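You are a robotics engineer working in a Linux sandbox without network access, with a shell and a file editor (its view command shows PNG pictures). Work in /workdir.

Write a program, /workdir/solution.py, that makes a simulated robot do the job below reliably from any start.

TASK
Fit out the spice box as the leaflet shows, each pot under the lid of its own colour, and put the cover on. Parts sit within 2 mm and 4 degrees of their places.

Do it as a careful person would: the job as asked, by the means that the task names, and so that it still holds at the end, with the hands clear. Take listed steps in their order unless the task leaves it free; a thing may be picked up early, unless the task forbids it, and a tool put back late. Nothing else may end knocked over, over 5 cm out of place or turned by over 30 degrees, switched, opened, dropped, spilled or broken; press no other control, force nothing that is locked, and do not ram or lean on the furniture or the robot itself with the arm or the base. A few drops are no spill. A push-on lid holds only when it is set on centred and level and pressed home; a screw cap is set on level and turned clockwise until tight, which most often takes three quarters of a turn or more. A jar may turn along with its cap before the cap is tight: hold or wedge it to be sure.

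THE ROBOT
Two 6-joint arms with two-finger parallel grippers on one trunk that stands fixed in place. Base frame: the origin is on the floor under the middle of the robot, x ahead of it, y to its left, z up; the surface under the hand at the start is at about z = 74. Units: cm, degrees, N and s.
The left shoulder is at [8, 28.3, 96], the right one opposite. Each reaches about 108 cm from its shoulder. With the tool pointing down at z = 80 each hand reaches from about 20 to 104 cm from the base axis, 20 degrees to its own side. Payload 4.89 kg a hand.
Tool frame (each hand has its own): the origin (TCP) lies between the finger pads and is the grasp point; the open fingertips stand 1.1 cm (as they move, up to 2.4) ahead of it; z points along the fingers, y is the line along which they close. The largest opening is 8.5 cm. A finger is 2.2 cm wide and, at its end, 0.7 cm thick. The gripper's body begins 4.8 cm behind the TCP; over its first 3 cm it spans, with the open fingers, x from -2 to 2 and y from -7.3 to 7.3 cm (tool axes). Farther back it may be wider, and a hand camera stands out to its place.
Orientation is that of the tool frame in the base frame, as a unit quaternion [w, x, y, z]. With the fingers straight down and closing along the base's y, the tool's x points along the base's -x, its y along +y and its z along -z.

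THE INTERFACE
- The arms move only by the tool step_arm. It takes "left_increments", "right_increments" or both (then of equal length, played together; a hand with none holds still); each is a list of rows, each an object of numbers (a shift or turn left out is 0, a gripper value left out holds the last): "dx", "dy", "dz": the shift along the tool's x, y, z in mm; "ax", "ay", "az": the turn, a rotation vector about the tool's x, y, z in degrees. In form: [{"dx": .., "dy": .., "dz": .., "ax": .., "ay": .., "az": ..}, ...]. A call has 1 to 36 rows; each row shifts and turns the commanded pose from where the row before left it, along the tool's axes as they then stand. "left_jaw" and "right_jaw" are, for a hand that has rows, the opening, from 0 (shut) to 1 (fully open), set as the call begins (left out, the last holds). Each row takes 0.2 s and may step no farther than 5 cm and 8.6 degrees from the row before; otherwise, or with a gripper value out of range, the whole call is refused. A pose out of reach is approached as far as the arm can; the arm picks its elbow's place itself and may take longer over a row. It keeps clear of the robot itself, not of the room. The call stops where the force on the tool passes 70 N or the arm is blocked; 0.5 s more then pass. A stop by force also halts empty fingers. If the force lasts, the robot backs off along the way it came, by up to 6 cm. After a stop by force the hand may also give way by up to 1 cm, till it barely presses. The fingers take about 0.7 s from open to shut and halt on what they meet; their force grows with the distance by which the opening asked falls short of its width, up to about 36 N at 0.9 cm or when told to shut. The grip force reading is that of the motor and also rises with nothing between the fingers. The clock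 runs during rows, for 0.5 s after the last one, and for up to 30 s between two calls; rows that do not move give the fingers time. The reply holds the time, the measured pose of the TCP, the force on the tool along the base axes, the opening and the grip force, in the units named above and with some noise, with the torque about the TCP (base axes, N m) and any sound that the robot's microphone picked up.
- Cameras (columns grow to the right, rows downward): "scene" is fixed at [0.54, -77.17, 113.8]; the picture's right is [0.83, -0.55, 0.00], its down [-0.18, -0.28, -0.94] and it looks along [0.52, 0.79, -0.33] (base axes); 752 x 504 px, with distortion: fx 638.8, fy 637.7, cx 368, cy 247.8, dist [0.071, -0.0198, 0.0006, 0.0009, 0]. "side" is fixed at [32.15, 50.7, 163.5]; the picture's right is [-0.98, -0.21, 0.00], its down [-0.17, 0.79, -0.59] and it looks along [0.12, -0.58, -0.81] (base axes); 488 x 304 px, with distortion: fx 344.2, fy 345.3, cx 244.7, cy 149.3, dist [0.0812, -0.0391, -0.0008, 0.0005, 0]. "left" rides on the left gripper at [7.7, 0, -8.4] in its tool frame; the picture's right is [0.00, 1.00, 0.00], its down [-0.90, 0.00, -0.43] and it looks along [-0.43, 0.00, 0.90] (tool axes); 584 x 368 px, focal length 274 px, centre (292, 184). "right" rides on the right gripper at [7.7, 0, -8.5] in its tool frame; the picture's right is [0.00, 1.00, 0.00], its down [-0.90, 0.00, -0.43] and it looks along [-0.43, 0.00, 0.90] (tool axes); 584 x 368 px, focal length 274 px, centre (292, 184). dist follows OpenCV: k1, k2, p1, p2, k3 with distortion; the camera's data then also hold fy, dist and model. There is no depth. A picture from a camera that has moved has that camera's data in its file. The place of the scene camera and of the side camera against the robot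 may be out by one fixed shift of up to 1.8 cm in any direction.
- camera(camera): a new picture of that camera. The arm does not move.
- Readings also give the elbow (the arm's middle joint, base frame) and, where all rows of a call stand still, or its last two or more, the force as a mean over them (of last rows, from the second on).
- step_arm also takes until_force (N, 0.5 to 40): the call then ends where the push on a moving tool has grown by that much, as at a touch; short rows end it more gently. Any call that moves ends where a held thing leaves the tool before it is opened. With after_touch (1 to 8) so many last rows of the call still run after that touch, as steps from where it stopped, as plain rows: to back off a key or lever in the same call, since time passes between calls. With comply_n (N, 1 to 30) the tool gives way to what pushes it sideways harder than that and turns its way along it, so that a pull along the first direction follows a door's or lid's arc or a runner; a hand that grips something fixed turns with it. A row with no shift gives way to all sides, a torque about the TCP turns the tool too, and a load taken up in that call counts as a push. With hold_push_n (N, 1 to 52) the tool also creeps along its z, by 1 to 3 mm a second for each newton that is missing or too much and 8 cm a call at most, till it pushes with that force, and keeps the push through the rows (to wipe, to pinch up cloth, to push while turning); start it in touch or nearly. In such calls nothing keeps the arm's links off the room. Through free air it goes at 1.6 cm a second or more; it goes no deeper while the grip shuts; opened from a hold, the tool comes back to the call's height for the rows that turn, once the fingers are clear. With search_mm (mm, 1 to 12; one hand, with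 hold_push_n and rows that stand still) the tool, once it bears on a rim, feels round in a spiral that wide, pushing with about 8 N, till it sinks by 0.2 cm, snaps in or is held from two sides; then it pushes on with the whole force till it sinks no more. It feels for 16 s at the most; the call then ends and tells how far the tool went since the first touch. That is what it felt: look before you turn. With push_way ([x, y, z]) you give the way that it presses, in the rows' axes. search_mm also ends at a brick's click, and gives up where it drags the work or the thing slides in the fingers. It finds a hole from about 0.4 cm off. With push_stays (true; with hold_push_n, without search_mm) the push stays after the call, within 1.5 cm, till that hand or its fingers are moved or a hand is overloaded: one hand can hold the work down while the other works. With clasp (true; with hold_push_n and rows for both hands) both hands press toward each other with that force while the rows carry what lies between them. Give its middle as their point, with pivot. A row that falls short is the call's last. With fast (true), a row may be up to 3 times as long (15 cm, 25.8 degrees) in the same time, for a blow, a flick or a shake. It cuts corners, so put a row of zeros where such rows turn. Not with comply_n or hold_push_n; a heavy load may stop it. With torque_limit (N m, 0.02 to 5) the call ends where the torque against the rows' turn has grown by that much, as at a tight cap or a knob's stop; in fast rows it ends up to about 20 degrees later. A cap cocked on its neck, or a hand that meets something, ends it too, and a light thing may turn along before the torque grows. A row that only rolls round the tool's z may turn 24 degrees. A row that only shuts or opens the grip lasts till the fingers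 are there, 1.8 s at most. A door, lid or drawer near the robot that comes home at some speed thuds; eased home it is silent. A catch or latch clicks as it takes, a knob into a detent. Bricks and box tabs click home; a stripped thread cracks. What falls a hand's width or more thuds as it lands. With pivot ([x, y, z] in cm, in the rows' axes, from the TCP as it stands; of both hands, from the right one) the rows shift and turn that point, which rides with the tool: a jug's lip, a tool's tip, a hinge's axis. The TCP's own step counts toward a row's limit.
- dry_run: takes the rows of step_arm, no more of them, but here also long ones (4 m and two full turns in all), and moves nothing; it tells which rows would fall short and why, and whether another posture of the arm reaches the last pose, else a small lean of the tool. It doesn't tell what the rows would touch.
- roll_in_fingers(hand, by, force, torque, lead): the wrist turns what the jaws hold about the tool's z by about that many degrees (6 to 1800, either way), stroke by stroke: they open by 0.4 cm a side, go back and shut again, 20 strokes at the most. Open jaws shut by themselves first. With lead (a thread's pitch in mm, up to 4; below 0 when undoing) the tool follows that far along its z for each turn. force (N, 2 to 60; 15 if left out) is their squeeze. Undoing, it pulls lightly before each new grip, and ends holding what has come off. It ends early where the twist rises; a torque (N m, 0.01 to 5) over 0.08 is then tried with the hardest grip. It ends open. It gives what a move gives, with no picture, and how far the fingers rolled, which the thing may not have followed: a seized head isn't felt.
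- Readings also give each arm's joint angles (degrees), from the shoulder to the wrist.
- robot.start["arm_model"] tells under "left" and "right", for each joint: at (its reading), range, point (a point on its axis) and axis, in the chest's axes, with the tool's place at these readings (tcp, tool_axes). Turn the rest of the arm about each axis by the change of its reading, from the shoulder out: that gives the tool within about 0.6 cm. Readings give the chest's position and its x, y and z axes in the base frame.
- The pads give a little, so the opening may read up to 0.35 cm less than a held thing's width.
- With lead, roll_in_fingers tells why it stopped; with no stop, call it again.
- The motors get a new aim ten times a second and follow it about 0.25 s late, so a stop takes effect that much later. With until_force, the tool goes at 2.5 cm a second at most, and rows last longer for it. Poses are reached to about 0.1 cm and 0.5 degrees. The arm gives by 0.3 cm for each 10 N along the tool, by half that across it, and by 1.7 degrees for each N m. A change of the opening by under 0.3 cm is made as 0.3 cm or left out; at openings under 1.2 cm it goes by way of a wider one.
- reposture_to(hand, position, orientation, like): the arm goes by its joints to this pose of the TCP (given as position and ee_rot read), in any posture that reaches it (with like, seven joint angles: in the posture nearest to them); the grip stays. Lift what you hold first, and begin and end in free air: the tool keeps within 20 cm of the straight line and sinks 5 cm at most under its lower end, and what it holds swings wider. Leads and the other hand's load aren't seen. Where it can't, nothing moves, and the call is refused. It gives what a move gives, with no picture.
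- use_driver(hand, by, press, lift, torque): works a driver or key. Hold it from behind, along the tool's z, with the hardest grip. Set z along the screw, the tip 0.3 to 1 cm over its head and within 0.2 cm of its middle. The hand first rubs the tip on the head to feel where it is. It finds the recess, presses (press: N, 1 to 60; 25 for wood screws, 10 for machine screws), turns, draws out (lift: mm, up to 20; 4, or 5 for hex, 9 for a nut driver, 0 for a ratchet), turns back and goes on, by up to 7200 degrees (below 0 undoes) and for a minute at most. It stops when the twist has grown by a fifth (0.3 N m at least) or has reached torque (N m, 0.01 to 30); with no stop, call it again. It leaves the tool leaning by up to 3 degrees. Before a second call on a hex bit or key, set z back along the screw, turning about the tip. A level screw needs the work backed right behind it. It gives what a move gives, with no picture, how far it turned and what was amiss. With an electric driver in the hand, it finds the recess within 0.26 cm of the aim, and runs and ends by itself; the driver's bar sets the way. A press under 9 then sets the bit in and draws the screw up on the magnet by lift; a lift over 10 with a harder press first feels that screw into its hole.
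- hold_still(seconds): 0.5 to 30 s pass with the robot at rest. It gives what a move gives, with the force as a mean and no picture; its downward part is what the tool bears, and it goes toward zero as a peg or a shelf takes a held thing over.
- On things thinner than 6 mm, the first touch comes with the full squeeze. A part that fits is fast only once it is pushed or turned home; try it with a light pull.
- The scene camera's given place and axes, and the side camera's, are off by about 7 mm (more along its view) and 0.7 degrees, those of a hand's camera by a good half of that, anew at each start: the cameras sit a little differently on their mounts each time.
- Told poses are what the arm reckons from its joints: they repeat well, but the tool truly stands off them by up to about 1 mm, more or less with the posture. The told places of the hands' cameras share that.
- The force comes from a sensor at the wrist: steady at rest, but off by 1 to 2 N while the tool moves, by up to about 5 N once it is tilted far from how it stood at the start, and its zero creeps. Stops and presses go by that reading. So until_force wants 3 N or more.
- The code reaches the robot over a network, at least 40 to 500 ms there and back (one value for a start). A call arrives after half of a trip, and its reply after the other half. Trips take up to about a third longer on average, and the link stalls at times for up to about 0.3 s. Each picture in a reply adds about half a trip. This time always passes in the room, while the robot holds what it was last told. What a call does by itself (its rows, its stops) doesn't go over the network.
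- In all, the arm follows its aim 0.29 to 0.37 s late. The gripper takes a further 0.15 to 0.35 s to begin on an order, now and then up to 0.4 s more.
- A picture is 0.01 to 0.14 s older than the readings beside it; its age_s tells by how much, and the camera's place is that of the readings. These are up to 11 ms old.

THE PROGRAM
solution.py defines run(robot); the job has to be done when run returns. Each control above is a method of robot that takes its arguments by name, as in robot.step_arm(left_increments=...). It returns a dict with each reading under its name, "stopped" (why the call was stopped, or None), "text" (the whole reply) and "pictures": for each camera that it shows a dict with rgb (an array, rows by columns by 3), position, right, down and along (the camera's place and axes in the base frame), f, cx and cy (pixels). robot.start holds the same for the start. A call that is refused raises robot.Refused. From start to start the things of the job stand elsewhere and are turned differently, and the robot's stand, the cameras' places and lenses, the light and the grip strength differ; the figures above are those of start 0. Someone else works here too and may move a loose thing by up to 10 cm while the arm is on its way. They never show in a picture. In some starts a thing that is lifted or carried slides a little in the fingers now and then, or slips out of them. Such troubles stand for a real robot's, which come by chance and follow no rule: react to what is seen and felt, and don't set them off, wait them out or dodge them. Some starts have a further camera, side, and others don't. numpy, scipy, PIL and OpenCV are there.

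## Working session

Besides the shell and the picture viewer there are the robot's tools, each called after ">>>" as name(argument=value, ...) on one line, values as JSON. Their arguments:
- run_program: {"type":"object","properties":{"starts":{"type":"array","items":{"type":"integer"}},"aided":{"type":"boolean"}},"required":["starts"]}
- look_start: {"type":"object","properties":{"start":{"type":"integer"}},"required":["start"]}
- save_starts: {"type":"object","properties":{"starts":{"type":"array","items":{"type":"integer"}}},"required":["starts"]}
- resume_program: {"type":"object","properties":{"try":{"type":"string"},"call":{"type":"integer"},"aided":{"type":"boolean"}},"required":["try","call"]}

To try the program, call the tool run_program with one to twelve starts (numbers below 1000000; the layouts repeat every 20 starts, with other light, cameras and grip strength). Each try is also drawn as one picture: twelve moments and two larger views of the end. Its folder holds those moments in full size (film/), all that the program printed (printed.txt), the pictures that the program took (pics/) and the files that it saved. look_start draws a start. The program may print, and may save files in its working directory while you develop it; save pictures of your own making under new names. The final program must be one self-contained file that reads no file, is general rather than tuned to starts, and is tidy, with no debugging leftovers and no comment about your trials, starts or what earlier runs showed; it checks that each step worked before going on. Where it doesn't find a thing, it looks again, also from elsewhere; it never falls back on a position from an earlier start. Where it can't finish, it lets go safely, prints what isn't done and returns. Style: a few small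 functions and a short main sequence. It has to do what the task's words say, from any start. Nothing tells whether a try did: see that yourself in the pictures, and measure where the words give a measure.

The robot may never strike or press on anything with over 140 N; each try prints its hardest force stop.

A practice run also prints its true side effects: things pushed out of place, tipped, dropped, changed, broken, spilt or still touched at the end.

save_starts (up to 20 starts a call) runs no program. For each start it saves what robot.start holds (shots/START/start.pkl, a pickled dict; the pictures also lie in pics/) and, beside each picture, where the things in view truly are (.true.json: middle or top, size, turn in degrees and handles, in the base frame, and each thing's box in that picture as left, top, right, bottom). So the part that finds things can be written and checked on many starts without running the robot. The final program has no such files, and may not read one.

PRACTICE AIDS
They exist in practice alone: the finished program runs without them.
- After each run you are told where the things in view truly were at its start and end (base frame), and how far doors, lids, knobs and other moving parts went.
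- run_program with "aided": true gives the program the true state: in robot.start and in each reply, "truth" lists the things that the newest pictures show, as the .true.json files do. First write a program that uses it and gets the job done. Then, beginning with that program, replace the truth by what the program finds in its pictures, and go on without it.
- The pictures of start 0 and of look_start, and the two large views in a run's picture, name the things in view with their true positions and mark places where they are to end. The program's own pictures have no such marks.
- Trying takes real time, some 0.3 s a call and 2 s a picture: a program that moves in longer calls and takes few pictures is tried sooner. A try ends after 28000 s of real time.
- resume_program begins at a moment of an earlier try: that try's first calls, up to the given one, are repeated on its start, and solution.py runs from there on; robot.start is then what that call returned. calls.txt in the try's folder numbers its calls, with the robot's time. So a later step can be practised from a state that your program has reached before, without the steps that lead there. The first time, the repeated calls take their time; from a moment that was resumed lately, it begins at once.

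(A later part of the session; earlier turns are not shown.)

```bash
cd /workdir/dev && sed -n 1,420p main.py
```

```text
"""Fits out the spice box: well plate, four pots, their lids, the cover.

Parts are found by fitting their outlines to the pictures of the hand cameras. Poses are 4 x 4 transforms in the
base frame, in cm and degrees; a part's origin is the middle of its foot.
"""
import functools
from collections import Counter
from contextlib import suppress
from dataclasses import dataclass

import cv2
import numpy as np
from numpy.linalg import inv, norm
from scipy.optimize import linear_sum_assignment
from scipy.spatial.transform import Rotation

DOWN = np.diag([-1.0, 1.0, -1.0, 1.0])  # tool orientation with the fingers straight down
LENS, GAZE = np.array([7.7, 0.0, -8.45]), np.array([-0.43, 0.0, 0.903])  # hand camera, in the tool frame
UP = np.array([0.0, 0.0, 1.0])
ANY, LIGHTER, DARKER, ONTO_BRASS, OFF_BRASS = 0, 1, -1, 2, -2  # kinds of contrast across an edge
SURE = 0.6  # support that needs no second look
BOARD_TOP = 74.9
CARRY_HEIGHT = BOARD_TOP + 8  # of a carried part's foot
TRAVEL_HEIGHT = BOARD_TOP + 12  # of an empty hand
PITCH_RANGE = -35, 65  # how far the hand can lean close to the board, camera down and camera up
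WELLS = {"red": (3.1, 3.1), "green": (3.1, -3.1), "blue": (-3.1, -3.1), "white": (-3.1, 3.1)}
TINTS = {"red": (0.46, -0.21), "green": (-0.18, -0.32), "blue": (-0.05, 0.21), "white": (0.04, -0.09)}  # log r/g, log b/g
STEPS = [("plate", None)] + [(kind, colour) for kind in ("pot", "lid") for colour in WELLS] + [("cover", None)]


class Mishap(Exception):
    """A step did not go as it should."""


# ---------------------------------------------------------------- geometry and part models

def frame(x=0.0, y=0.0, z=0.0, ax=0.0, ay=0.0, az=0.0):
    """Rigid transform from a shift and a rotation vector."""
    T = np.eye(4)
    T[:3, :3] = cv2.Rodrigues(np.radians([ax, ay, az]))[0]
    T[:3, 3] = x, y, z
    return T


def unframe(T):
    return np.r_[T[:3, 3], Rotation.from_matrix(T[:3, :3]).as_rotvec(degrees=True)]


def transform(T, points):
    return points @ np.swapaxes(T[..., :3, :3], -1, -2) + T[..., None, :3, 3]


def heading(T):
    return np.degrees(np.arctan2(-T[0, 1], T[1, 1]))


def apart(A, B):
    return norm(A[:2, 3] - B[:2, 3])


def raised(T, height):
    return frame(z=max(0.0, height - T[2, 3])) @ T


def edge_points(points, outward, along, contrast, shown):
    """Rows of: point, outward direction, direction of the edge, up, contrast, range of sight angles that show it.

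    Sight angles count from up towards outward. The contrast tells what the picture does on the way outward.
    """
    columns = points, outward, along, np.cross(outward, along), np.tile([contrast, *shown], (len(points), 1))
    return np.hstack(columns).astype(np.float32)


def spokes(n):
    angle = np.arange(n) * 2 * np.pi / n
    return np.c_[np.cos(angle), np.sin(angle), np.zeros(n)]


def ring(radius, z, contrast=ANY, shown=(-85, 85), at=(0, 0), n=40):
    return edge_points(spokes(n) * radius + [*at, z], spokes(n), np.cross(UP, spokes(n)), contrast, shown)


def flanks(radius, heights):
    """The two sides of a cylinder: lines all round it, each shown only to a sight that grazes it."""
    return np.vstack([edge_points(spokes(24) * radius + z * UP, spokes(24), np.tile(way * UP, (24, 1)), ANY, (-7.5, 7.5))
                      for z in heights for way in (-1, 1)])


def octagon(half, z, contrast=ANY, shown=(-85, 85)):
    """Square with cut corners."""
    corner = half + 1.2
    side = corner * 2 ** 0.5 - half
    points, outward = [], []
    for k in range(8):
        reach, length, n = (corner, (half - side) / 2 ** 0.5, 4) if k % 2 else (half, side, 12)
        R = frame(az=45 * k)[:3, :3]
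        points += [R @ (reach, 0.9 * s * length, z) for s in np.linspace(-1, 1, 2 * n + 1)[1::2]]
        outward += [R[:, 0]] * n
    return edge_points(points, outward, np.cross(UP, outward), contrast, shown)


@dataclass
class Kind:
    edges: np.ndarray  # the first ones are its main rim
    bodies: tuple  # radius and height of the cylinders that it fills
    grip: float = 0  # width where it is held
    tip: float = 0  # height of the fingertips there
    seat: float = 0  # height over the base's foot when fitted
    depth: float = 0  # way from the mouth of its place down to the seat
    paint: np.ndarray = None  # coloured points; only the round parts have them
    tipped: tuple = ()  # the other ways in which they can lie: tilt, and height of the middle

    def __post_init__(self):
        self.radius, self.middle = self.bodies[0][0], self.bodies[0][1] / 2


SHOULDER = octagon(6.63, 2.38, DARKER, (-29, 85))
EMPTY_BASE = np.vstack([SHOULDER, octagon(5.61, 0.45, DARKER, (-85, -8.5)), octagon(6.0, 1.7, DARKER, (-85, -17))])
PLATE = np.vstack([octagon(5.94, 0.3, DARKER)] + [ring(2.24, 0.3, LIGHTER, at=well, n=32) for well in WELLS.values()])
POT = np.vstack([ring(2.22, 4.2, DARKER, (-55, 55)), ring(1.98, 4.2, LIGHTER, (-80, 80)), ring(2.17, 4.2, ANY, (90, 166)),
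                 ring(2.2, 3.8, OFF_BRASS, (40, 140)), ring(2.2, 2.05, ONTO_BRASS, (14, 160)), ring(2.14, 0.04, ANY, (14, 210)),
                 flanks(2.2, (0.6, 1.5, 2.5, 3.4))])
LID = np.vstack([ring(2.2, 0.87, DARKER), ring(2.03, 0.97, ONTO_BRASS, (-70, 85)), ring(0.68, 2.08, ANY, (-85, 6), n=20),
                 ring(2.2, 0.6, ANY, (110, 200)), ring(1.92, 0, ANY, (110, 260))])
COVER = np.vstack([octagon(6.61, 3.2, ANY, (-45, 85)), octagon(4.82, 4.6), ring(4.6, 4.6, LIGHTER, n=56)])
KINDS = {
    "base": Kind(SHOULDER, ((7.5, 3.0),)),
    "plate": Kind(PLATE, ((6.8, 0.3), (0.8, 3.3)), 1.4, 1.3, 1.7, 1.3),
    "pot": Kind(POT, ((2.2, 4.2),), 4.3, 2.8, 0.45, 1.55,
                np.vstack([ring(2.2, z, ANY, (17, 163)) for z in (2.3, 2.65, 3.0, 3.35)]), ((27, 2.0), (90, 2.2), (180, 2.1))),
    "lid": Kind(LID, ((2.2, 1.0), (0.7, 2.2)), 1.4, 1.25, 4.03, 0.6,
                np.vstack([ring(r, 1.0, ANY, (angle, 85)) for r, angle in ((1.1, -17), (1.4, -29), (1.7, -39))]), ((21, 0.5), (142, 1.5))),
    "cover": Kind(COVER, ((7.5, 4.6), (1.1, 7.0)), 2.2, 5.0, 2.33, 0.6),
}


@dataclass(eq=False)
class Part:
    name: str
    pose: np.ndarray
    support: float = 0
    tint: np.ndarray = None
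    crossed: bool = False  # out of reach for the hand on its own side

    @property
    def kind(self):
        return KINDS[self.name]

    @property
    def middle(self):
        return self.pose @ frame(z=self.kind.middle)

    @property
    def upright(self):
        return self.pose[2, 2] > 0.55

    def overlaps(self, other):
        return apart(self.middle, other.middle) < 0.85 * (self.kind.radius + other.kind.radius)

    def coincides(self, other):
        return self.name == other.name and norm((self.middle - other.middle)[:3, 3]) < 0.8 * self.kind.radius


def best(parts):
    return max(parts, key=lambda part: part.support)


def tip_reach(width):
    """How far the fingertips stand ahead of the TCP at this opening."""
    return 2.4 - 5.715 + np.sqrt(5.715 ** 2 - (width / 2 - 0.62) ** 2)


def finger_corners(width, side):
    return np.array([(x, side * (width / 2 + y), tip_reach(width) + z) for x in (-1.3, 1.3)
                     for y, z in ((-0.3, 0.3), (1.0, 0.3), (-0.3, -5), (3.0, -5))])


# ---------------------------------------------------------------- seeing

class View:
    """A hand camera's picture, with its pose and a mask of what the fingers leave free."""

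    def __init__(self, picture, mount, tool, width):
        self.image = cv2.GaussianBlur(picture["rgb"].astype(np.float32), (0, 0), 0.6)
        self.focal, self.centre = float(picture["f"]), np.float32([picture["cx"], picture["cy"]]) - 0.5
        self.told = frame(*picture["position"])
        self.told[:3, :3] = Rotation.from_matrix(np.c_[picture["right"], picture["down"], picture["along"]]).as_matrix()
        self.pose = self.told @ mount
        self.free = np.pad(np.ones(np.subtract(self.image.shape[:2], 4), np.uint8), 2)
        for side in (-1, 1):
            self.hide(transform(tool, finger_corners(width, side)))

    def hide(self, points):
        cv2.fillConvexPoly(self.free, cv2.convexHull(self.project(points).astype(np.int32)), 0)

    def pixels(self, local):
        return local[..., :2] / np.maximum(local[..., 2:], 0.1) * self.focal + self.centre

    def project(self, points, pose=None):
        return self.pixels(transform(inv(self.pose if pose is None else pose), points))

    def grain(self):
        """Direction of the edge near each pixel, as a doubled angle whose length tells how clear it is."""
        gx, gy = (cv2.Sobel(self.image, -1, *order, scale=1 / 8) for order in ((1, 0), (0, 1)))
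        tensor = np.dstack([(gx * gx - gy * gy).mean(2), (2 * gx * gy).mean(2), (gx * gx + gy * gy).mean(2)])
        tensor = cv2.GaussianBlur(tensor, (0, 0), 1.5)
        return tensor[..., :2] / (tensor[..., 2:] + 9)

    def clutter(self, points):
        """How many edges there are around the points."""
        return sample(cv2.blur(norm(self.grain, axis=2) * self.free, (25, 25)), self.project(points))


def sample(image, pixels):
    values = cv2.remap(image, pixels.astype(np.float32).reshape(-1, *pixels.shape[-2:]), None, cv2.INTER_LINEAR)
    return values.reshape(pixels.shape[:-1] + image.shape[2:])


def shown(edges, eye):
    """Which edge points face an eye, or each of a stack of eyes, given in the part's frame."""
    out, up = (eye @ way.T - (edges[:, :3] * way).sum(1) for way in (edges[:, 3:6], edges[:, 9:12]))
    return (np.degrees(np.arctan2(out, up)) - edges[:, 13]) % 360 < edges[:, 14] - edges[:, 13]


def outline(view, edges, T):
    """Pixels, outward normals and visibility of edge points, for one pose or a stack of poses."""
    local = (inv(view.pose) @ T).astype(np.float32)
    pixels = view.pixels(transform(local, edges[:, :3]))
    along = view.pixels(transform(local, edges[:, :3] + 0.02 * edges[:, 6:9])) - pixels
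    normal = along[..., ::-1] * np.float32([-1, 1]) / (np.hypot(along[..., :1], along[..., 1:]) + 1e-9)
    return pixels, normal, shown(edges, inv(local)[..., :3, 3]) & (sample(view.free, pixels) > 0)


def match(view, edges, T, reach):
    """For each edge point, the clearest edge of the picture within reach pixels along its normal."""
    pixels, normal, seen = outline(view, edges, T)
    steps = np.arange(-reach - 1.0, reach + 1.01, 0.25)
    profile = sample(view.image, pixels[:, None] + steps[:, None] * normal[:, None])
    change, steps, contrast = profile[:, 4:] - profile[:, :-4], steps[2:-2], edges[:, 12:13]
    lighter, yellower = np.maximum(np.sign(contrast) * [change.mean(2), change @ (1, 1, -2)], 0)
    strength = np.where(contrast == ANY, np.sqrt((change ** 2).mean(2)), np.hypot(lighter, yellower * (abs(contrast) == ONTO_BRASS)))
    at = (strength * np.exp(-0.5 * (steps / reach) ** 2)).argmax(1)
    peak = strength[np.arange(len(at)), at]
    weight = np.clip(strength - 0.6 * peak[:, None], 0, None) * (abs(steps - steps[at, None]) < 1.3)
    offset = (weight * steps).sum(1) / (weight.sum(1) + 1e-9)
    return pixels + offset[:, None] * normal, normal, seen & (peak > 4) & (abs(offset) < reach), seen, offset


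def refine(views, edges, T, slack, reaches=(5, 3, 2, 1.5), about=None):
    """Fit a pose to the views. Gives it with its support: the share of the visible edge points that lie on an edge.

    slack tells how far it may shift and turn along the axes of `about`; six more slacks also fit the camera's mount.
    """
    slack, cameras, about = np.array(slack, float), [view.pose for view in views], T if about is None else about
    x, rest = np.zeros(len(slack)), inv(about) @ T

    def pose(x):
        return about @ frame(*x[:6]) @ rest

    def errors(x):
        points, mount = transform(pose(x), edges[:, :3]), frame(*x[6:])
        return np.concatenate([((view.project(points, camera @ mount) - edge) * normal).sum(1)[found]
                               for view, camera, (edge, normal, found, _, _) in zip(views, cameras, matches)])

    for reach in reaches:
        matches = [match(view, edges, pose(x), reach) for view in views]
        e, step = errors(x), np.zeros(len(x))
        J = np.array([errors(x + d) - e for d in np.eye(len(x)) * 1e-3]).T * 1e3
        for _ in range(8):
            w = 1 / (1 + ((e + J @ step) / max(0.4, reach / 5)) ** 2)
            step = -np.linalg.solve((J.T * w) @ J + np.diag(slack ** -2), (J.T * w) @ e + x / slack ** 2)
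        x += step
        for view, camera in zip(views, cameras):
            view.pose = camera @ frame(*x[6:])
    _, _, found, seen, offset = map(np.concatenate, zip(*(match(view, edges, pose(x), 2.5) for view in views)))
    return pose(x), (found & (abs(offset) < 1)).sum() / max(seen.sum(), 0.3 * shown(edges, UP * 20).sum())


def likeness(views, edges, poses):
    """A quick score for each of many poses: how well the edges in the pictures run along the outline."""
    total, count = np.zeros((2, len(poses)))
    for view in views:
        within = np.flatnonzero((abs(view.project(poses[:, :3, 3]) / view.centre - 1) < 1.2).all(1))
        for start in range(0, len(within), 1000):
            some = within[start:start + 1000]
            pixels, normal, seen = outline(view, edges, poses[some])
            (c, s), (x, y) = np.moveaxis(sample(view.grain, pixels), -1, 0), np.moveaxis(normal, -1, 0)
            total[some] += ((c * (x * x - y * y) + s * 2 * x * y) * seen).sum(1)
            count[some] += seen.sum(1)
    return total / (count + 0.5 * shown(edges, 20 * UP).sum())


def locate(views, edges, T, spread, about=None, slack=None):
    """Refine T; but where one of the likeliest poses within spread of it fits clearly better, take that."""
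    about, slack = T if about is None else about, spread if slack is None else slack
    shifts = np.random.default_rng(0).normal(size=(2000, 6)) * spread
    near = about @ np.array([frame(*shift) for shift in shifts]) @ inv(about) @ T
    likeliest = near[np.argsort(-likeness(views, edges[::1 + len(edges) // 100], near))[:4]]
    plain = refine(views, edges, T, slack, about=about)
    other = max((refine(views, edges, start, spread, about=about) for start in likeliest), key=lambda fit: fit[1])
    return other if 0.8 * other[1] > plain[1] else plain


def grid(centre, reach, step, level=0.0):
    """Spots at a level over the board, within reach (x, y) of centre."""
    xs, ys = (np.arange(c - r, c + r, step) for c, r in zip(centre, reach))
    return np.array([(x, y, BOARD_TOP - 0.2 + level) for x in xs for y in ys])


def lies(name, tilt=0, height=None):
    """Poses of a part's middle over a spot, at one tilt: leaning every way, and turned every way that shows."""
    kind = KINDS[name]
    turns = [0] if kind.tipped else range(-40, 50, 10)
    ways = np.linspace(0, 360, 1 + int(24 * np.sin(np.radians(tilt))), endpoint=False)
    return np.array([frame(z=height or kind.middle, az=way) @ frame(ay=tilt) @ frame(az=turn - way) for way in ways for turn in turns])


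def measure(views, part, spread):
    """The part as it shows in the views, near its pose; one that has tipped over may also lie the other way round."""
    kind, fits = part.kind, []
    for guess in [part.pose] if part.upright else [part.pose, part.middle @ frame(z=kind.middle, ay=180)]:
        T, support = locate(views, kind.edges, guess, spread, guess @ frame(z=kind.edges[0, 2]))
        fit = Part(part.name, T, support, tint(views, kind, T))
        if T[2, 2] < -0.6:  # an underside has few edges and is easily matched by chance
            fit.support *= 0.7
        if part.name == "lid" and fit.tint[1] < -0.58:  # bare brass: the mouth of a pot
            fit.support = 0
        fits.append(fit)
    return best(fits)


def search(views, name, spots, lies, most):
    """The likeliest parts of one kind that have any of these lies on any of the spots."""
    kind, found = KINDS[name], []
    lean = 16 if kind.tipped else 0.3 if name == "base" else 3
    middles = np.tile(lies, (len(spots), 1, 1))
    middles[:, :3, 3] += np.repeat(spots, len(lies), 0)
    poses = middles @ frame(z=-kind.middle)
    scores = likeness(views, kind.edges[::1 + len(kind.edges) // 70], poses)
    for _ in range(most):
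        i = scores.argmax()
        scores[norm(middles[:, :3, 3] - middles[i, :3, 3], axis=1) < 1.6] = -1
        part = measure(views, Part(name, poses[i]), (0.4, 0.4, 0.5, lean, lean, 3))
        part.support *= abs(part.pose[:3, 2] @ poses[i, :3, 2]) > 0.78 and abs(part.middle[2, 3] - middles[i, 2, 3]) < 1.5
        found.append(part)
    return found


def search_tipped(views, name, spots, most):
    """The likeliest parts that lean or have tipped over, on those of the spots that are not bare."""
    spots = spots[np.argsort(-np.max([view.clutter(spots + UP) for view in views], 0))[:1500]]
    return [part for tilt, height in KINDS[name].tipped for part in search(views, name, spots, lies(name, tilt, height), most)]


def tint(views, kind, T):
    """Colour of a pot's band or a lid's top, from the darker spots, which have no glare."""
    if kind.paint is None:
        return np.zeros(2)
    spots = np.vstack([sample(view.image, pixels)[seen] for view in views for pixels, _, seen in [outline(view, kind.paint, T)]])
    if len(spots) < 10:
        return np.zeros(2)
    r, g, b = np.median(spots[spots.sum(1) <= np.quantile(spots.sum(1), 0.35)], 0) + 4
    return np.log([r / g, b / g])


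# ---------------------------------------------------------------- moving

class Arm:
    def __init__(self, robot, side):
        self.robot, self.side, self.sign, self.reply = robot, side, 1 if side == "left" else -1, robot.start
        self.aim = self.pose  # the commanded pose
        self.mount = np.eye(4)  # the camera's true pose against its told one
        self.base = None  # the box's base as this hand measures it
        self.part = self.hold = self.grip = None  # what it carries, that part's pose in the tool frame, the opening on it

    @property
    def holds(self):
        return self.part is not None and self.width > self.grip - 0.3

    @property
    def width(self):
        return self.reply[f"{self.side}_width"]

    @property
    def pose(self):
        T = frame(*self.reply[f"{self.side}_position"])
        T[:3, :3] = Rotation.from_quat(np.roll(self.reply[f"{self.side}_ee_rot"], -1)).as_matrix()
        return T

    def rows(self, goals, stride, swing=8):
        rows, at = [], self.aim
        for goal in goals:
            shift, turn = goal[:3, 3] - at[:3, 3], unframe(inv(at) @ goal)[3:]
            n = int(np.ceil(max(norm(shift) / stride, norm(turn) / swing) - 1e-6))
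            for i in range(n):
                local = (at @ frame(0, 0, 0, *turn * i / n))[:3, :3].T @ shift
                rows.append(dict(zip(("dx", "dy", "dz", "ax", "ay", "az"), map(float, np.r_[local * 10, turn] / n))))
            at = goal
        return rows

    def reaches(self, *goals):
        reply = self.robot.dry_run(**{f"{self.side}_increments": self.rows(goals, 10, 20)})
        return f"{self.side} hand would fall short" not in reply

    def near(self, goal):
        miss = unframe(inv(goal) @ self.pose)
        return norm(miss[:3]) < 0.35 and norm(miss[3:]) < 1

    def move(self, *goals, stride=4.0, still=1, opening=None, **options):
        """Go through the goals along straight lines; tells whether the last one was reached."""
        rows, goal = self.rows(goals, stride) + [{}] * still, goals[-1] if goals else self.aim
        if opening is not None:
            options[f"{self.side}_jaw"] = float(np.clip(opening / 8.5, 0, 1))
        for start in range(0, len(rows), 36):
            self.reply = self.robot.step_arm(**{f"{self.side}_increments": rows[start:start + 36]}, **options)
            if self.reply["stopped"] or "out of reach" in self.reply["text"]:
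                if 'until_force' not in options: note('SHORT', self.side, fmt(goal), fmt(self.pose), self.reply['text'].splitlines()[-2:])  #D
                self.aim = self.pose
                return False
```

```bash
cd /workdir/dev && sed -n 420,900p main.py
```

```text
                return False
        if not self.near(goal):
            note('LAG', fmt(inv(goal) @ self.pose))  #D
            self.reply = self.robot.hold_still(seconds=1)
        self.aim = goal if self.near(goal) else self.pose
        return True

    def go(self, *goals, **options):
        if not self.move(*goals, **options):
            raise Mishap(f"the {self.side} hand was held up: {self.reply['stopped'] or 'out of reach'}")

    def over(self, goal):
        """Way to a goal that passes above all parts and does not wind the wrist the wrong way round."""
        start = raised(self.aim, TRAVEL_HEIGHT)
        end = raised(goal, start[2, 3] if self.holds else TRAVEL_HEIGHT)
        unwound = [frame(*(start + end)[:3, 3] / 2) @ DOWN] if abs(heading(start) - heading(end)) > 160 else []
        return start, *unwound, end, goal

    def park(self):
        rest = frame(45, 52 * self.sign, 105) @ DOWN
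        if not self.near(rest) and not self.move(raised(self.aim, 95), rest):
            self.reply = self.robot.reposture_to(hand=self.side, position=rest[:3, 3].tolist(), orientation=[0, 0, 1, 0],
                                                 like=self.robot.start[f"{self.side}_joint angles"])
            self.aim = self.pose

    def look(self, viewpoint=None):
        if viewpoint is not None:
            self.move(*self.over(viewpoint), opening=8.5)
        return View(self.robot.camera(camera=self.side)["pictures"][self.side], self.mount, self.pose, self.width)

    def look_at(self, T, distance, yaw, pitch=0, farthest=np.inf):
        viewpoint = pointing(yaw, pitch)
        viewpoint[:3, 3] = T[:3, 3] + 2 * UP - viewpoint[:3, :3] @ (LENS + distance * GAZE)
        viewpoint[0, 3] = min(viewpoint[0, 3], farthest)
        return self.look(viewpoint)

    def carry(self, *poses, **options):
        self.go(*(T @ inv(self.hold) for T in poses), **options)

    def centre_on(self, T):
        """Take out the arm's own small miss, so that the carried part stands right over T."""
        for _ in range(4):
            miss = (T - self.pose @ self.hold)[:2, 3]
            if norm(miss) < 0.055:
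                break
            self.go(frame(*0.6 * miss) @ self.aim, still=0)
        note('  centred', _, miss.round(2))  #D

    def let_go(self):
        self.move(opening=self.width + 0.9, still=5)
        self.part = self.hold = None
        self.move(raised(frame(z=3) @ self.aim, TRAVEL_HEIGHT), stride=2)


def pointing(yaw, pitch):
    """Tool orientation, turned from straight down. A positive pitch raises the camera's side."""
    return frame(az=yaw) @ frame(ay=pitch) @ DOWN


def hand_points(width):
    """Points on the outside of fingers, gripper body, wrist and camera, in the tool frame."""
    tip = tip_reach(width)
    fingers = [(x, side * (width / 2 + y), tip - z) for x in (-1.1, 0, 1.1) for side in (-1, 1) for y, z in ((0.8, 0), (1.5, 3))]
    slabs = (2, 7.3, -4.8), (4, 7.3, -9), (5.5, 5.5, -14), (6, 6, -18), (6, 6, -22), (6, 6, -30)
    body = [(i * x, j * y, z) for x, y, z in slabs for i in (-1, 0, 1) for j in (-1, 0, 1)]
    return np.array(fingers + body + [(10, y, -7) for y in (-4, 0, 4)])


def gaps(points, parts):
    """Least distance of the points from each of the bodies of the parts."""
    return [np.maximum(norm(local[:, :2], axis=1) - radius, abs(local[:, 2] - height / 2) - height / 2).min()
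            for part in parts for local in [transform(inv(part.pose), points)] for radius, height in part.kind.bodies]


def upright_grasps(part):
    """Tool poses that hold a standing part by its knob or its wall, each with how awkward it is."""
    for yaw in range(-90, 91, 15):
        for pitch in (0, -10, 10, -20, 20):
            tips = frame(z=part.kind.tip + 1.1 * abs(np.sin(np.radians(pitch)))) @ pointing(yaw - heading(part.pose), pitch)
            yield 0.001 * abs(yaw) + 0.03 * abs(pitch), part.pose @ tips @ frame(z=-tip_reach(part.kind.grip))


def tipped_grasps(part):
    """Tool poses across a part that has tipped over; awkward ones are those that can't stand it up in one go."""
    x, y, z = part.pose[:3, 2]
    for way in (1, -1):
        yaw, tilt = np.degrees([np.arctan2(way * y, way * x), way * np.arccos(z)])
        for pitch in range(PITCH_RANGE[0], PITCH_RANGE[1], 10):
            left_over = abs(pitch - tilt - np.clip(pitch - tilt, *PITCH_RANGE))
            tool = frame(*part.middle[:3, 3]) @ pointing(yaw, pitch) @ frame(z=0.8 - tip_reach(2 * part.kind.radius))
            yield 0.03 * left_over + 0.01 * abs(pitch) + 0.003 * abs(yaw), tool


# ---------------------------------------------------------------- the job

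class Job:
    def __init__(self, robot):
        self.right, self.left = self.arms = Arm(robot, "right"), Arm(robot, "left")
        self.arm = self.right  # the one at work; the other is parked
        self.board = None  # middle of the felt board
        self.base, self.loose, self.fitted = None, [], {}
        self.surveys, self.views = 0, {}
        self.trail = None  # where the part at hand was last known to be

    def use(self, arm):
        (self.left if arm is self.right else self.right).park()
        self.arm = arm
        return arm

    def calibrate(self, arm):
        """Find the empty base, and from several views of it how the camera sits on the hand."""
        for x, y in ((55, 8), (45, -5), (65, 15), (55, 8)):
            arm.mount = np.eye(4)
            overview = self.use(arm).look(frame(x, y * arm.sign, 113, ay=10) @ DOWN)
            rough = best(search([overview], "base", grid((63, 0), (28, 24), 0.6), lies("base"), 6))
            note('overview', fmt(rough.pose), rough.support)  #D
            if rough.support < 0.6:
                continue
            views = [arm.look_at(rough.pose, 28, 0, 10)]
            base = best(search(views, "base", grid(rough.pose[:2, 3], (5, 5), 0.6), lies("base"), 4)).pose
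            views[0].pose = frame(z=BOARD_TOP - base[2, 3]) @ views[0].pose
            base = frame(*base[:2, 3], BOARD_TOP, az=heading(base))
            for distance, yaw, pitch in ((19, 0, 10), (20, 0, -15), (22, 40, -5), (22, 80, -5), (22, -80, -5)):
                arm.mount = inv(views[0].told) @ views[0].pose
                views.append(arm.look_at(base, distance, yaw * arm.sign, pitch))
                base, support = refine(views, EMPTY_BASE, base, (1, 1, 0.3, 0.3, 0.3, 5) + (0.5,) * 6, (8, 6, 4, 3, 2, 1.5))
            note('calibrated', fmt(base), support, fmt(inv(views[0].told) @ views[0].pose))  #D
            if support > 0.72:
                arm.mount, arm.base, self.base = inv(views[0].told) @ views[0].pose, base, Part("base", base)
                self.board = base[:2, 3] - (2, 0)
                return
        raise Mishap("the box's base was not found")

    def survey(self):
        """Look over the board, each time from other places, and list the loose parts."""
        swing = (0, 25, -25)[self.surveys % 3]
        self.surveys += 1
        stands = (-11, 10, 0), (6, 10, 0), (6, 32, 0), (-11, 32, 0), (-6, 22, 65), (-6, 22, -65)
        self.views = {arm: [self.use(arm).look(frame(*self.board + (x, y * arm.sign), 96.5) @ pointing(yaw + swing, 0))
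                            for x, y, yaw in stands] for arm in self.arms}
        base = best(self.find(search, "base", grid(self.base.pose[:2, 3], (13, 13), 0.6), lies("base"), 3))
        if base.support > 0.55 and apart(base.pose, self.base.pose) > 0.4:
            self.base = base
        self.list_parts()
        for part in self.loose: note(' found', part.name, fmt(part.pose), part.support, part.tint, '' if part.upright else 'TIPPED')  #D

    def find(self, method, name, spots, *more):
        """Search the spots on each half of the board in the views of the hand on that side."""
        halves = [(views, spots[(spots[:, 1] - self.board[1]) * arm.sign > -4]) for arm, views in self.views.items()]
        return [part for views, half in halves if len(half) for part in method(views, name, half, *more)]

    def list_parts(self):
        """First the parts that plainly stand there, then those that lean or lie, then one that fell on others."""
        self.loose = []
        found = [part for name, step, most in (("plate", 0.6, 3), ("cover", 0.6, 3), ("pot", 0.4, 9), ("lid", 0.4, 14)) if self.to_do(name)
                 for part in self.find(search, name, grid(self.board, (22, 52), step), lies(name), most)]
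        self.admit([part for part in found if part.support > SURE], Part.overlaps)
        spots = grid(self.board, (20, 52), 0.5)
        for part in (self.base, *self.loose):
            spots = spots[norm(spots[:, :2] - part.middle[:2, 3], axis=1) > part.kind.radius + 1]
        self.admit(found + [part for name in ("pot", "lid") if self.missing(name) for part in self.find(search_tipped, name, spots, 3)],
                   Part.overlaps)
        name, _ = self.steps_left[0]
        if self.missing(name) and self.trail is not None:
            self.admit(self.hunt(name), Part.coincides)

    def hunt(self, name):
        return []

    def admit(self, found, clash):
        """Add the best finds that clash with no known part, as many as are missing; doubtful ones get a close look first."""
        def has_room(part):
            return not any(clash(part, other) for other in self.others(part))

        for part in sorted(found, key=lambda part: -part.support):
            if part.support > 0.35 and self.missing(part.name) and has_room(part):
                if part.support > SURE or self.inspect(part) and has_room(part):
                    self.loose.append(part)

    @property
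    def steps_left(self):
        return [step for step in STEPS if step not in self.fitted]

    def missing(self, name):
        return len(self.to_do(name)) - sum(part.name == name for part in self.loose)

    def to_do(self, name):
        return [colour for other, colour in self.steps_left if other == name]

    def choose(self, name, colour):
        """The loose part of this kind and colour, if there is one."""
        parts, colours = [part for part in self.loose if part.name == name], self.to_do(name)
        if not parts or colour is None:
            return next(iter(parts), None)
        cost = np.array([[norm(part.tint - TINTS[c]) ** 2 for part in parts] for c in colours])
        return {colours[i]: parts[j] for i, j in zip(*linear_sum_assignment(cost))}.get(colour)

    def close_views(self, T):
        swing = (0, 20, -20)[self.surveys % 3]
        return [self.arm.look_at(T, 19, yaw + swing, farthest=self.board[0] + 16) for yaw in (-60, 60)]

    def inspect(self, part):
        """Measure a part from two sides, close by, with the hand that is to take it. Tells whether it is there."""
        in_box = part.overlaps(self.base)
        if part.crossed or not in_box:
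            self.use(self.left if (part.pose[1, 3] > self.board[1]) != part.crossed else self.right)
        views = self.close_views(part.pose if part.upright else frame(z=-2) @ part.middle)
        seen = measure(views, part, (0.3, 0.3, 0.3, 6, 6, 3))
        if part.kind.tipped and seen.support < 0.65 and not in_box:
            spots = grid(part.middle[:2, 3], (2, 2), 0.25)
            seen = best([seen, *search(views, part.name, spots, lies(part.name), 1), *search_tipped(views, part.name, spots, 1)])
        note(' inspect', fmt(seen.pose), seen.support, 'moved', fmt(inv(part.pose) @ seen.pose), part.name, seen.tint)  #D
        part.pose = seen.pose
        if not in_box:
            part.tint = seen.tint
        return seen.support > (0.42 if in_box else 0.52)

    def sits(self, part, colour):
        """Whether the part lies in its place, and down on its seat all round."""
        seat = self.base.pose @ frame(*WELLS.get(colour, (0, 0)), part.kind.seat)
        rim = part.kind.edges[:40 if colour else 64, :3]
        moved = transform(inv(seat) @ part.pose, rim)
        rise = moved[:, 2] - rim[:, 2]
        if apart(seat, part.pose) < 3: note(' sits', moved[:, :2].mean(0), rise.min(), rise.max())  #D
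        return norm(moved[:, :2].mean(0)) < 0.25 and -0.35 < rise.max() < 0.6 * part.kind.depth

    def others(self, part):
        return [other for other in (self.base, *self.loose, *self.fitted.values()) if other is not part]

    def best_way(self, arm, part, width, choices, approach):
        """Of (cost, tool pose) choices, the way to the reachable one that keeps best clear of all else, if any."""
        def total(choice):
            points = transform(choice[1], hand_points(width + 2.5))
            leaflet = (self.board[0] + 17.7 - points[:, 0]) * 0.89 + (points[:, 2] - 74) * 0.45
            room = np.array([points[:, 2].min() - 74, leaflet.min(), *gaps(points, self.others(part))])
            return choice[0] + (np.clip(1.2 - room, 0, None) ** 2).sum()

        for _, tool in sorted(choices, key=total)[:40]:
            way = *arm.over(approach(tool)), tool
            if arm.reaches(*way):
                note(' way', total((_, tool)), _, fmt(tool @ DOWN))  #D
                return way
            note(' unreachable', total((_, tool)), fmt(tool @ DOWN))  #D
        return None

    def pick(self, arm, part):
        """Take the part up. Tells whether this hand could reach it."""
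        width, grasps = (part.kind.grip, upright_grasps) if part.upright else (2 * part.kind.radius - 0.2, tipped_grasps)
        way = self.best_way(arm, part, width, grasps(part), lambda tool: tool @ frame(z=-5))
        if way is None:
            return False
        arm.go(*way[:-1], opening=width + 2.5)
        T, support = refine([arm.look()], part.kind.edges, part.pose, (0.2, 0.2, 0.03, 0.5, 0.5, 2))
        note(' pre', fmt(inv(part.pose) @ T), support)  #D
        if support < (0.3 if part.upright else 0.15) or apart(T, part.pose) > 0.4:
            raise Mishap(f"the {part.name} has been moved")
        part.pose = T
        arm.go(way[-1], stride=0.5, until_force=8)
        arm.move(opening=width - 0.5, still=6)
        note(' grip', arm.width, arm.reply[arm.side + '_gripper_force'], arm.reply[arm.side + '_wrist_force'])  #D
        if abs(arm.width - width) > 0.35:
            raise Mishap(f"the fingers missed the {part.name}")
        arm.part, arm.hold, arm.grip = part, inv(arm.pose) @ part.pose, arm.width
        arm.carry(raised(frame(z=3) @ part.pose, CARRY_HEIGHT + part.kind.radius * norm(part.pose[2, :2])), stride=1.5)
        return True

    def check_hold(self, arm):
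        """Measure how the carried part sits in the fingers. Gives the view, with that part masked."""
        view, kind = arm.look(), arm.part.kind
        pads = arm.pose @ frame(z=tip_reach(kind.grip) - 0.6)
        T, support = locate([view], kind.edges, arm.pose @ arm.hold, (0.04, 0.06, 0.3, 1, 8, 4), pads, (0.02, 0.1, 0.1, 0.5, 2, 3))
        note(' hold', fmt(inv(pads) @ T @ inv(arm.pose @ arm.hold) @ pads), support, arm.width)  #D
        if support < 0.3 or not arm.holds:
            raise Mishap(f"the {arm.part.name} has slipped")
        arm.hold = inv(arm.pose) @ T
        view.hide(transform(T, np.vstack([kind.edges[:, :3] * (1.03, 1.03, level) for level in (0, 1)])))
        return view

    def place_of(self, arm, colour):
        """Pose of the carried part in its seat, turned so that the fingers have room there."""
        x, y = WELLS.get(colour, (0, 0))
        turn = -heading(inv(arm.hold))
        turn = turn + 45 * np.sign(x * y) * (arm.part.name == "pot") if colour else 90 * round(turn / 90)
        return arm.base @ frame(x, y, arm.part.kind.seat, az=turn)

    def insert(self, arm, colour):
        """Lower the carried part gently into its place; where it catches, measure anew and try a little aside."""
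        kind = arm.part.kind
        if apart(arm.base, self.base.pose) > 0.5:
            arm.base = self.base.pose
        for aside in ((0, 0), (0, 0), (0.15, 0), (-0.15, 0), (0, 0.15), (0, -0.15), (0.3, 0), (-0.3, 0)):
            stand = raised(self.place_of(arm, colour), CARRY_HEIGHT) @ inv(arm.hold)
            arm.go(raised(arm.aim, stand[2, 3]), frame(az=heading(stand)) @ frame(3.5) @ frame(az=-heading(stand)) @ stand, stride=3)
            base, support = locate([self.check_hold(arm)], SHOULDER, arm.base, (0.3, 0.3, 0.01, 0.01, 0.01, 2))
            note(' base', fmt(inv(arm.base) @ base), support)  #D
            if support < 0.55:
                raise Mishap("the base is not where it was")
            arm.base = self.base.pose = base
            seat = frame(*aside) @ self.place_of(arm, colour)
            arm.carry(raised(seat, CARRY_HEIGHT), frame(z=kind.depth + 1.5) @ seat, stride=2)
            if arm.move(frame(z=-1.2) @ arm.aim, stride=0.25, until_force=5):
                arm.centre_on(seat)
                arm.move(frame(z=-kind.depth - 0.9) @ arm.aim, stride=0.1, until_force=5)
            note('  down', aside, fmt(inv(seat) @ arm.pose @ arm.hold), (arm.reply['stopped'] or '')[:70])  #D
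            if (arm.pose @ arm.hold - seat)[2, 3] < 0.45 * kind.depth and arm.holds:
                arm.part.pose = seat
                return arm.let_go()
        raise Mishap(f"the {arm.part.name} does not go in")

    def set_down(self, arm):
        """Put the carried part on a free spot of the board, as upright as the hand can turn it."""
        part, (x, _, z) = arm.part, arm.hold[:3, 2]
        pitch, choices = np.clip(np.degrees(np.arctan2(x, -z)), *PITCH_RANGE), []
        for spot in grid(self.board + (0, 12 * arm.sign), np.subtract((13, 22), part.kind.radius), 2, 0.2):
            crowding = max(0, part.kind.radius + 4 - min(gaps(spot[None] + UP, self.others(part)))) ** 2
            for yaw in (-90, 90) if abs(pitch) > 25 else (0,):
                tool = pointing(yaw, pitch)
                points = transform(tool @ arm.hold, part.kind.edges[:, :3] * (1, 1, 1 if part.kind.tipped else 0))
                tool[:3, 3] = spot - (*points[:, :2].mean(0), points[:, 2].min())
                choices.append((crowding + 0.02 * apart(tool, arm.pose), tool))
        way = self.best_way(arm, part, arm.width, choices, lambda tool: frame(z=2) @ tool)
        if way:
            arm.move(*way[:-1], stride=2)
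        if arm.holds:
            arm.move(frame(z=BOARD_TOP - 1 - (arm.pose @ arm.hold)[2, 3]) @ arm.aim, stride=0.2, until_force=4)

    def free_hands(self):
        for arm in self.arms:
            if arm.holds:
                self.set_down(arm)
            if arm.part:
                self.trail = arm.pose
            if arm.width < 8:
                arm.let_go()
            arm.park()

    def check_lids(self):
        """Before the cover hides them, see that all lids still sit on their pots."""
        views = self.close_views(self.base.pose @ frame(z=3))
        for colour in WELLS:
            lid = measure(views, self.fitted["lid", colour], (0.3, 0.3, 0.3, 6, 6, 3))
            note(' lid check', colour, lid.support, lid.tint)  #D
            if lid.support < 0.42 or not self.sits(lid, colour):
                self.trail = self.fitted.pop(("lid", colour)).pose
        if self.to_do("lid"):
            raise Mishap("a lid has left its place")

    def advance(self, name, colour):
        """Have one go at a step. It counts as done once its part is seen to sit in its place."""
        note('STEP', name, colour)  #D
        part = self.choose(name, colour)
        if part is None:
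            raise Mishap(f"the {name} is not to be seen")
        self.trail, in_box = part.middle, part.overlaps(self.base)
        if name == "cover" and not in_box:
            self.check_lids()
        if not self.inspect(part):
            raise Mishap(f"the {name} is not where it was")
        if self.sits(part, colour):
            self.loose.remove(part)
            self.fitted[name, colour] = part
        elif self.choose(name, colour) is part:
            if not self.pick(self.arm, part):
                part.crossed = not part.crossed
            elif not part.upright or name == "cover" and in_box:
                raise Mishap(f"the {name} has to be set down first")
            else:
                self.insert(self.arm, colour)

    def assemble(self):
        """Work through the steps. After a mishap, free the hands and look over the board again."""
        goes = Counter()
        while self.steps_left:
            step = self.steps_left[0]
            goes[step] += 1
            if goes[step] > 14:
                raise Mishap(f"the {step[0]} could not be fitted")
            try:
                self.advance(*step)
            except Mishap as mishap:
                print(f"{mishap}; looking again")
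                note('MISHAP', mishap)  #D
                self.free_hands()
                self.survey()


def run(robot):
    job = Job(robot)
    try:
        for arm in job.arms:
            job.calibrate(arm)
        job.survey()
        job.assemble()
        print("The spice box is fitted out and covered.")
    except (Mishap, robot.Refused) as reason:
        left = [f"{colour or ''} {name}".strip() for name, colour in job.steps_left]
        print(f"Stopped: {reason}. Not done: {', '.join(left)}.")
    with suppress(robot.Refused):
        job.free_hands()
```

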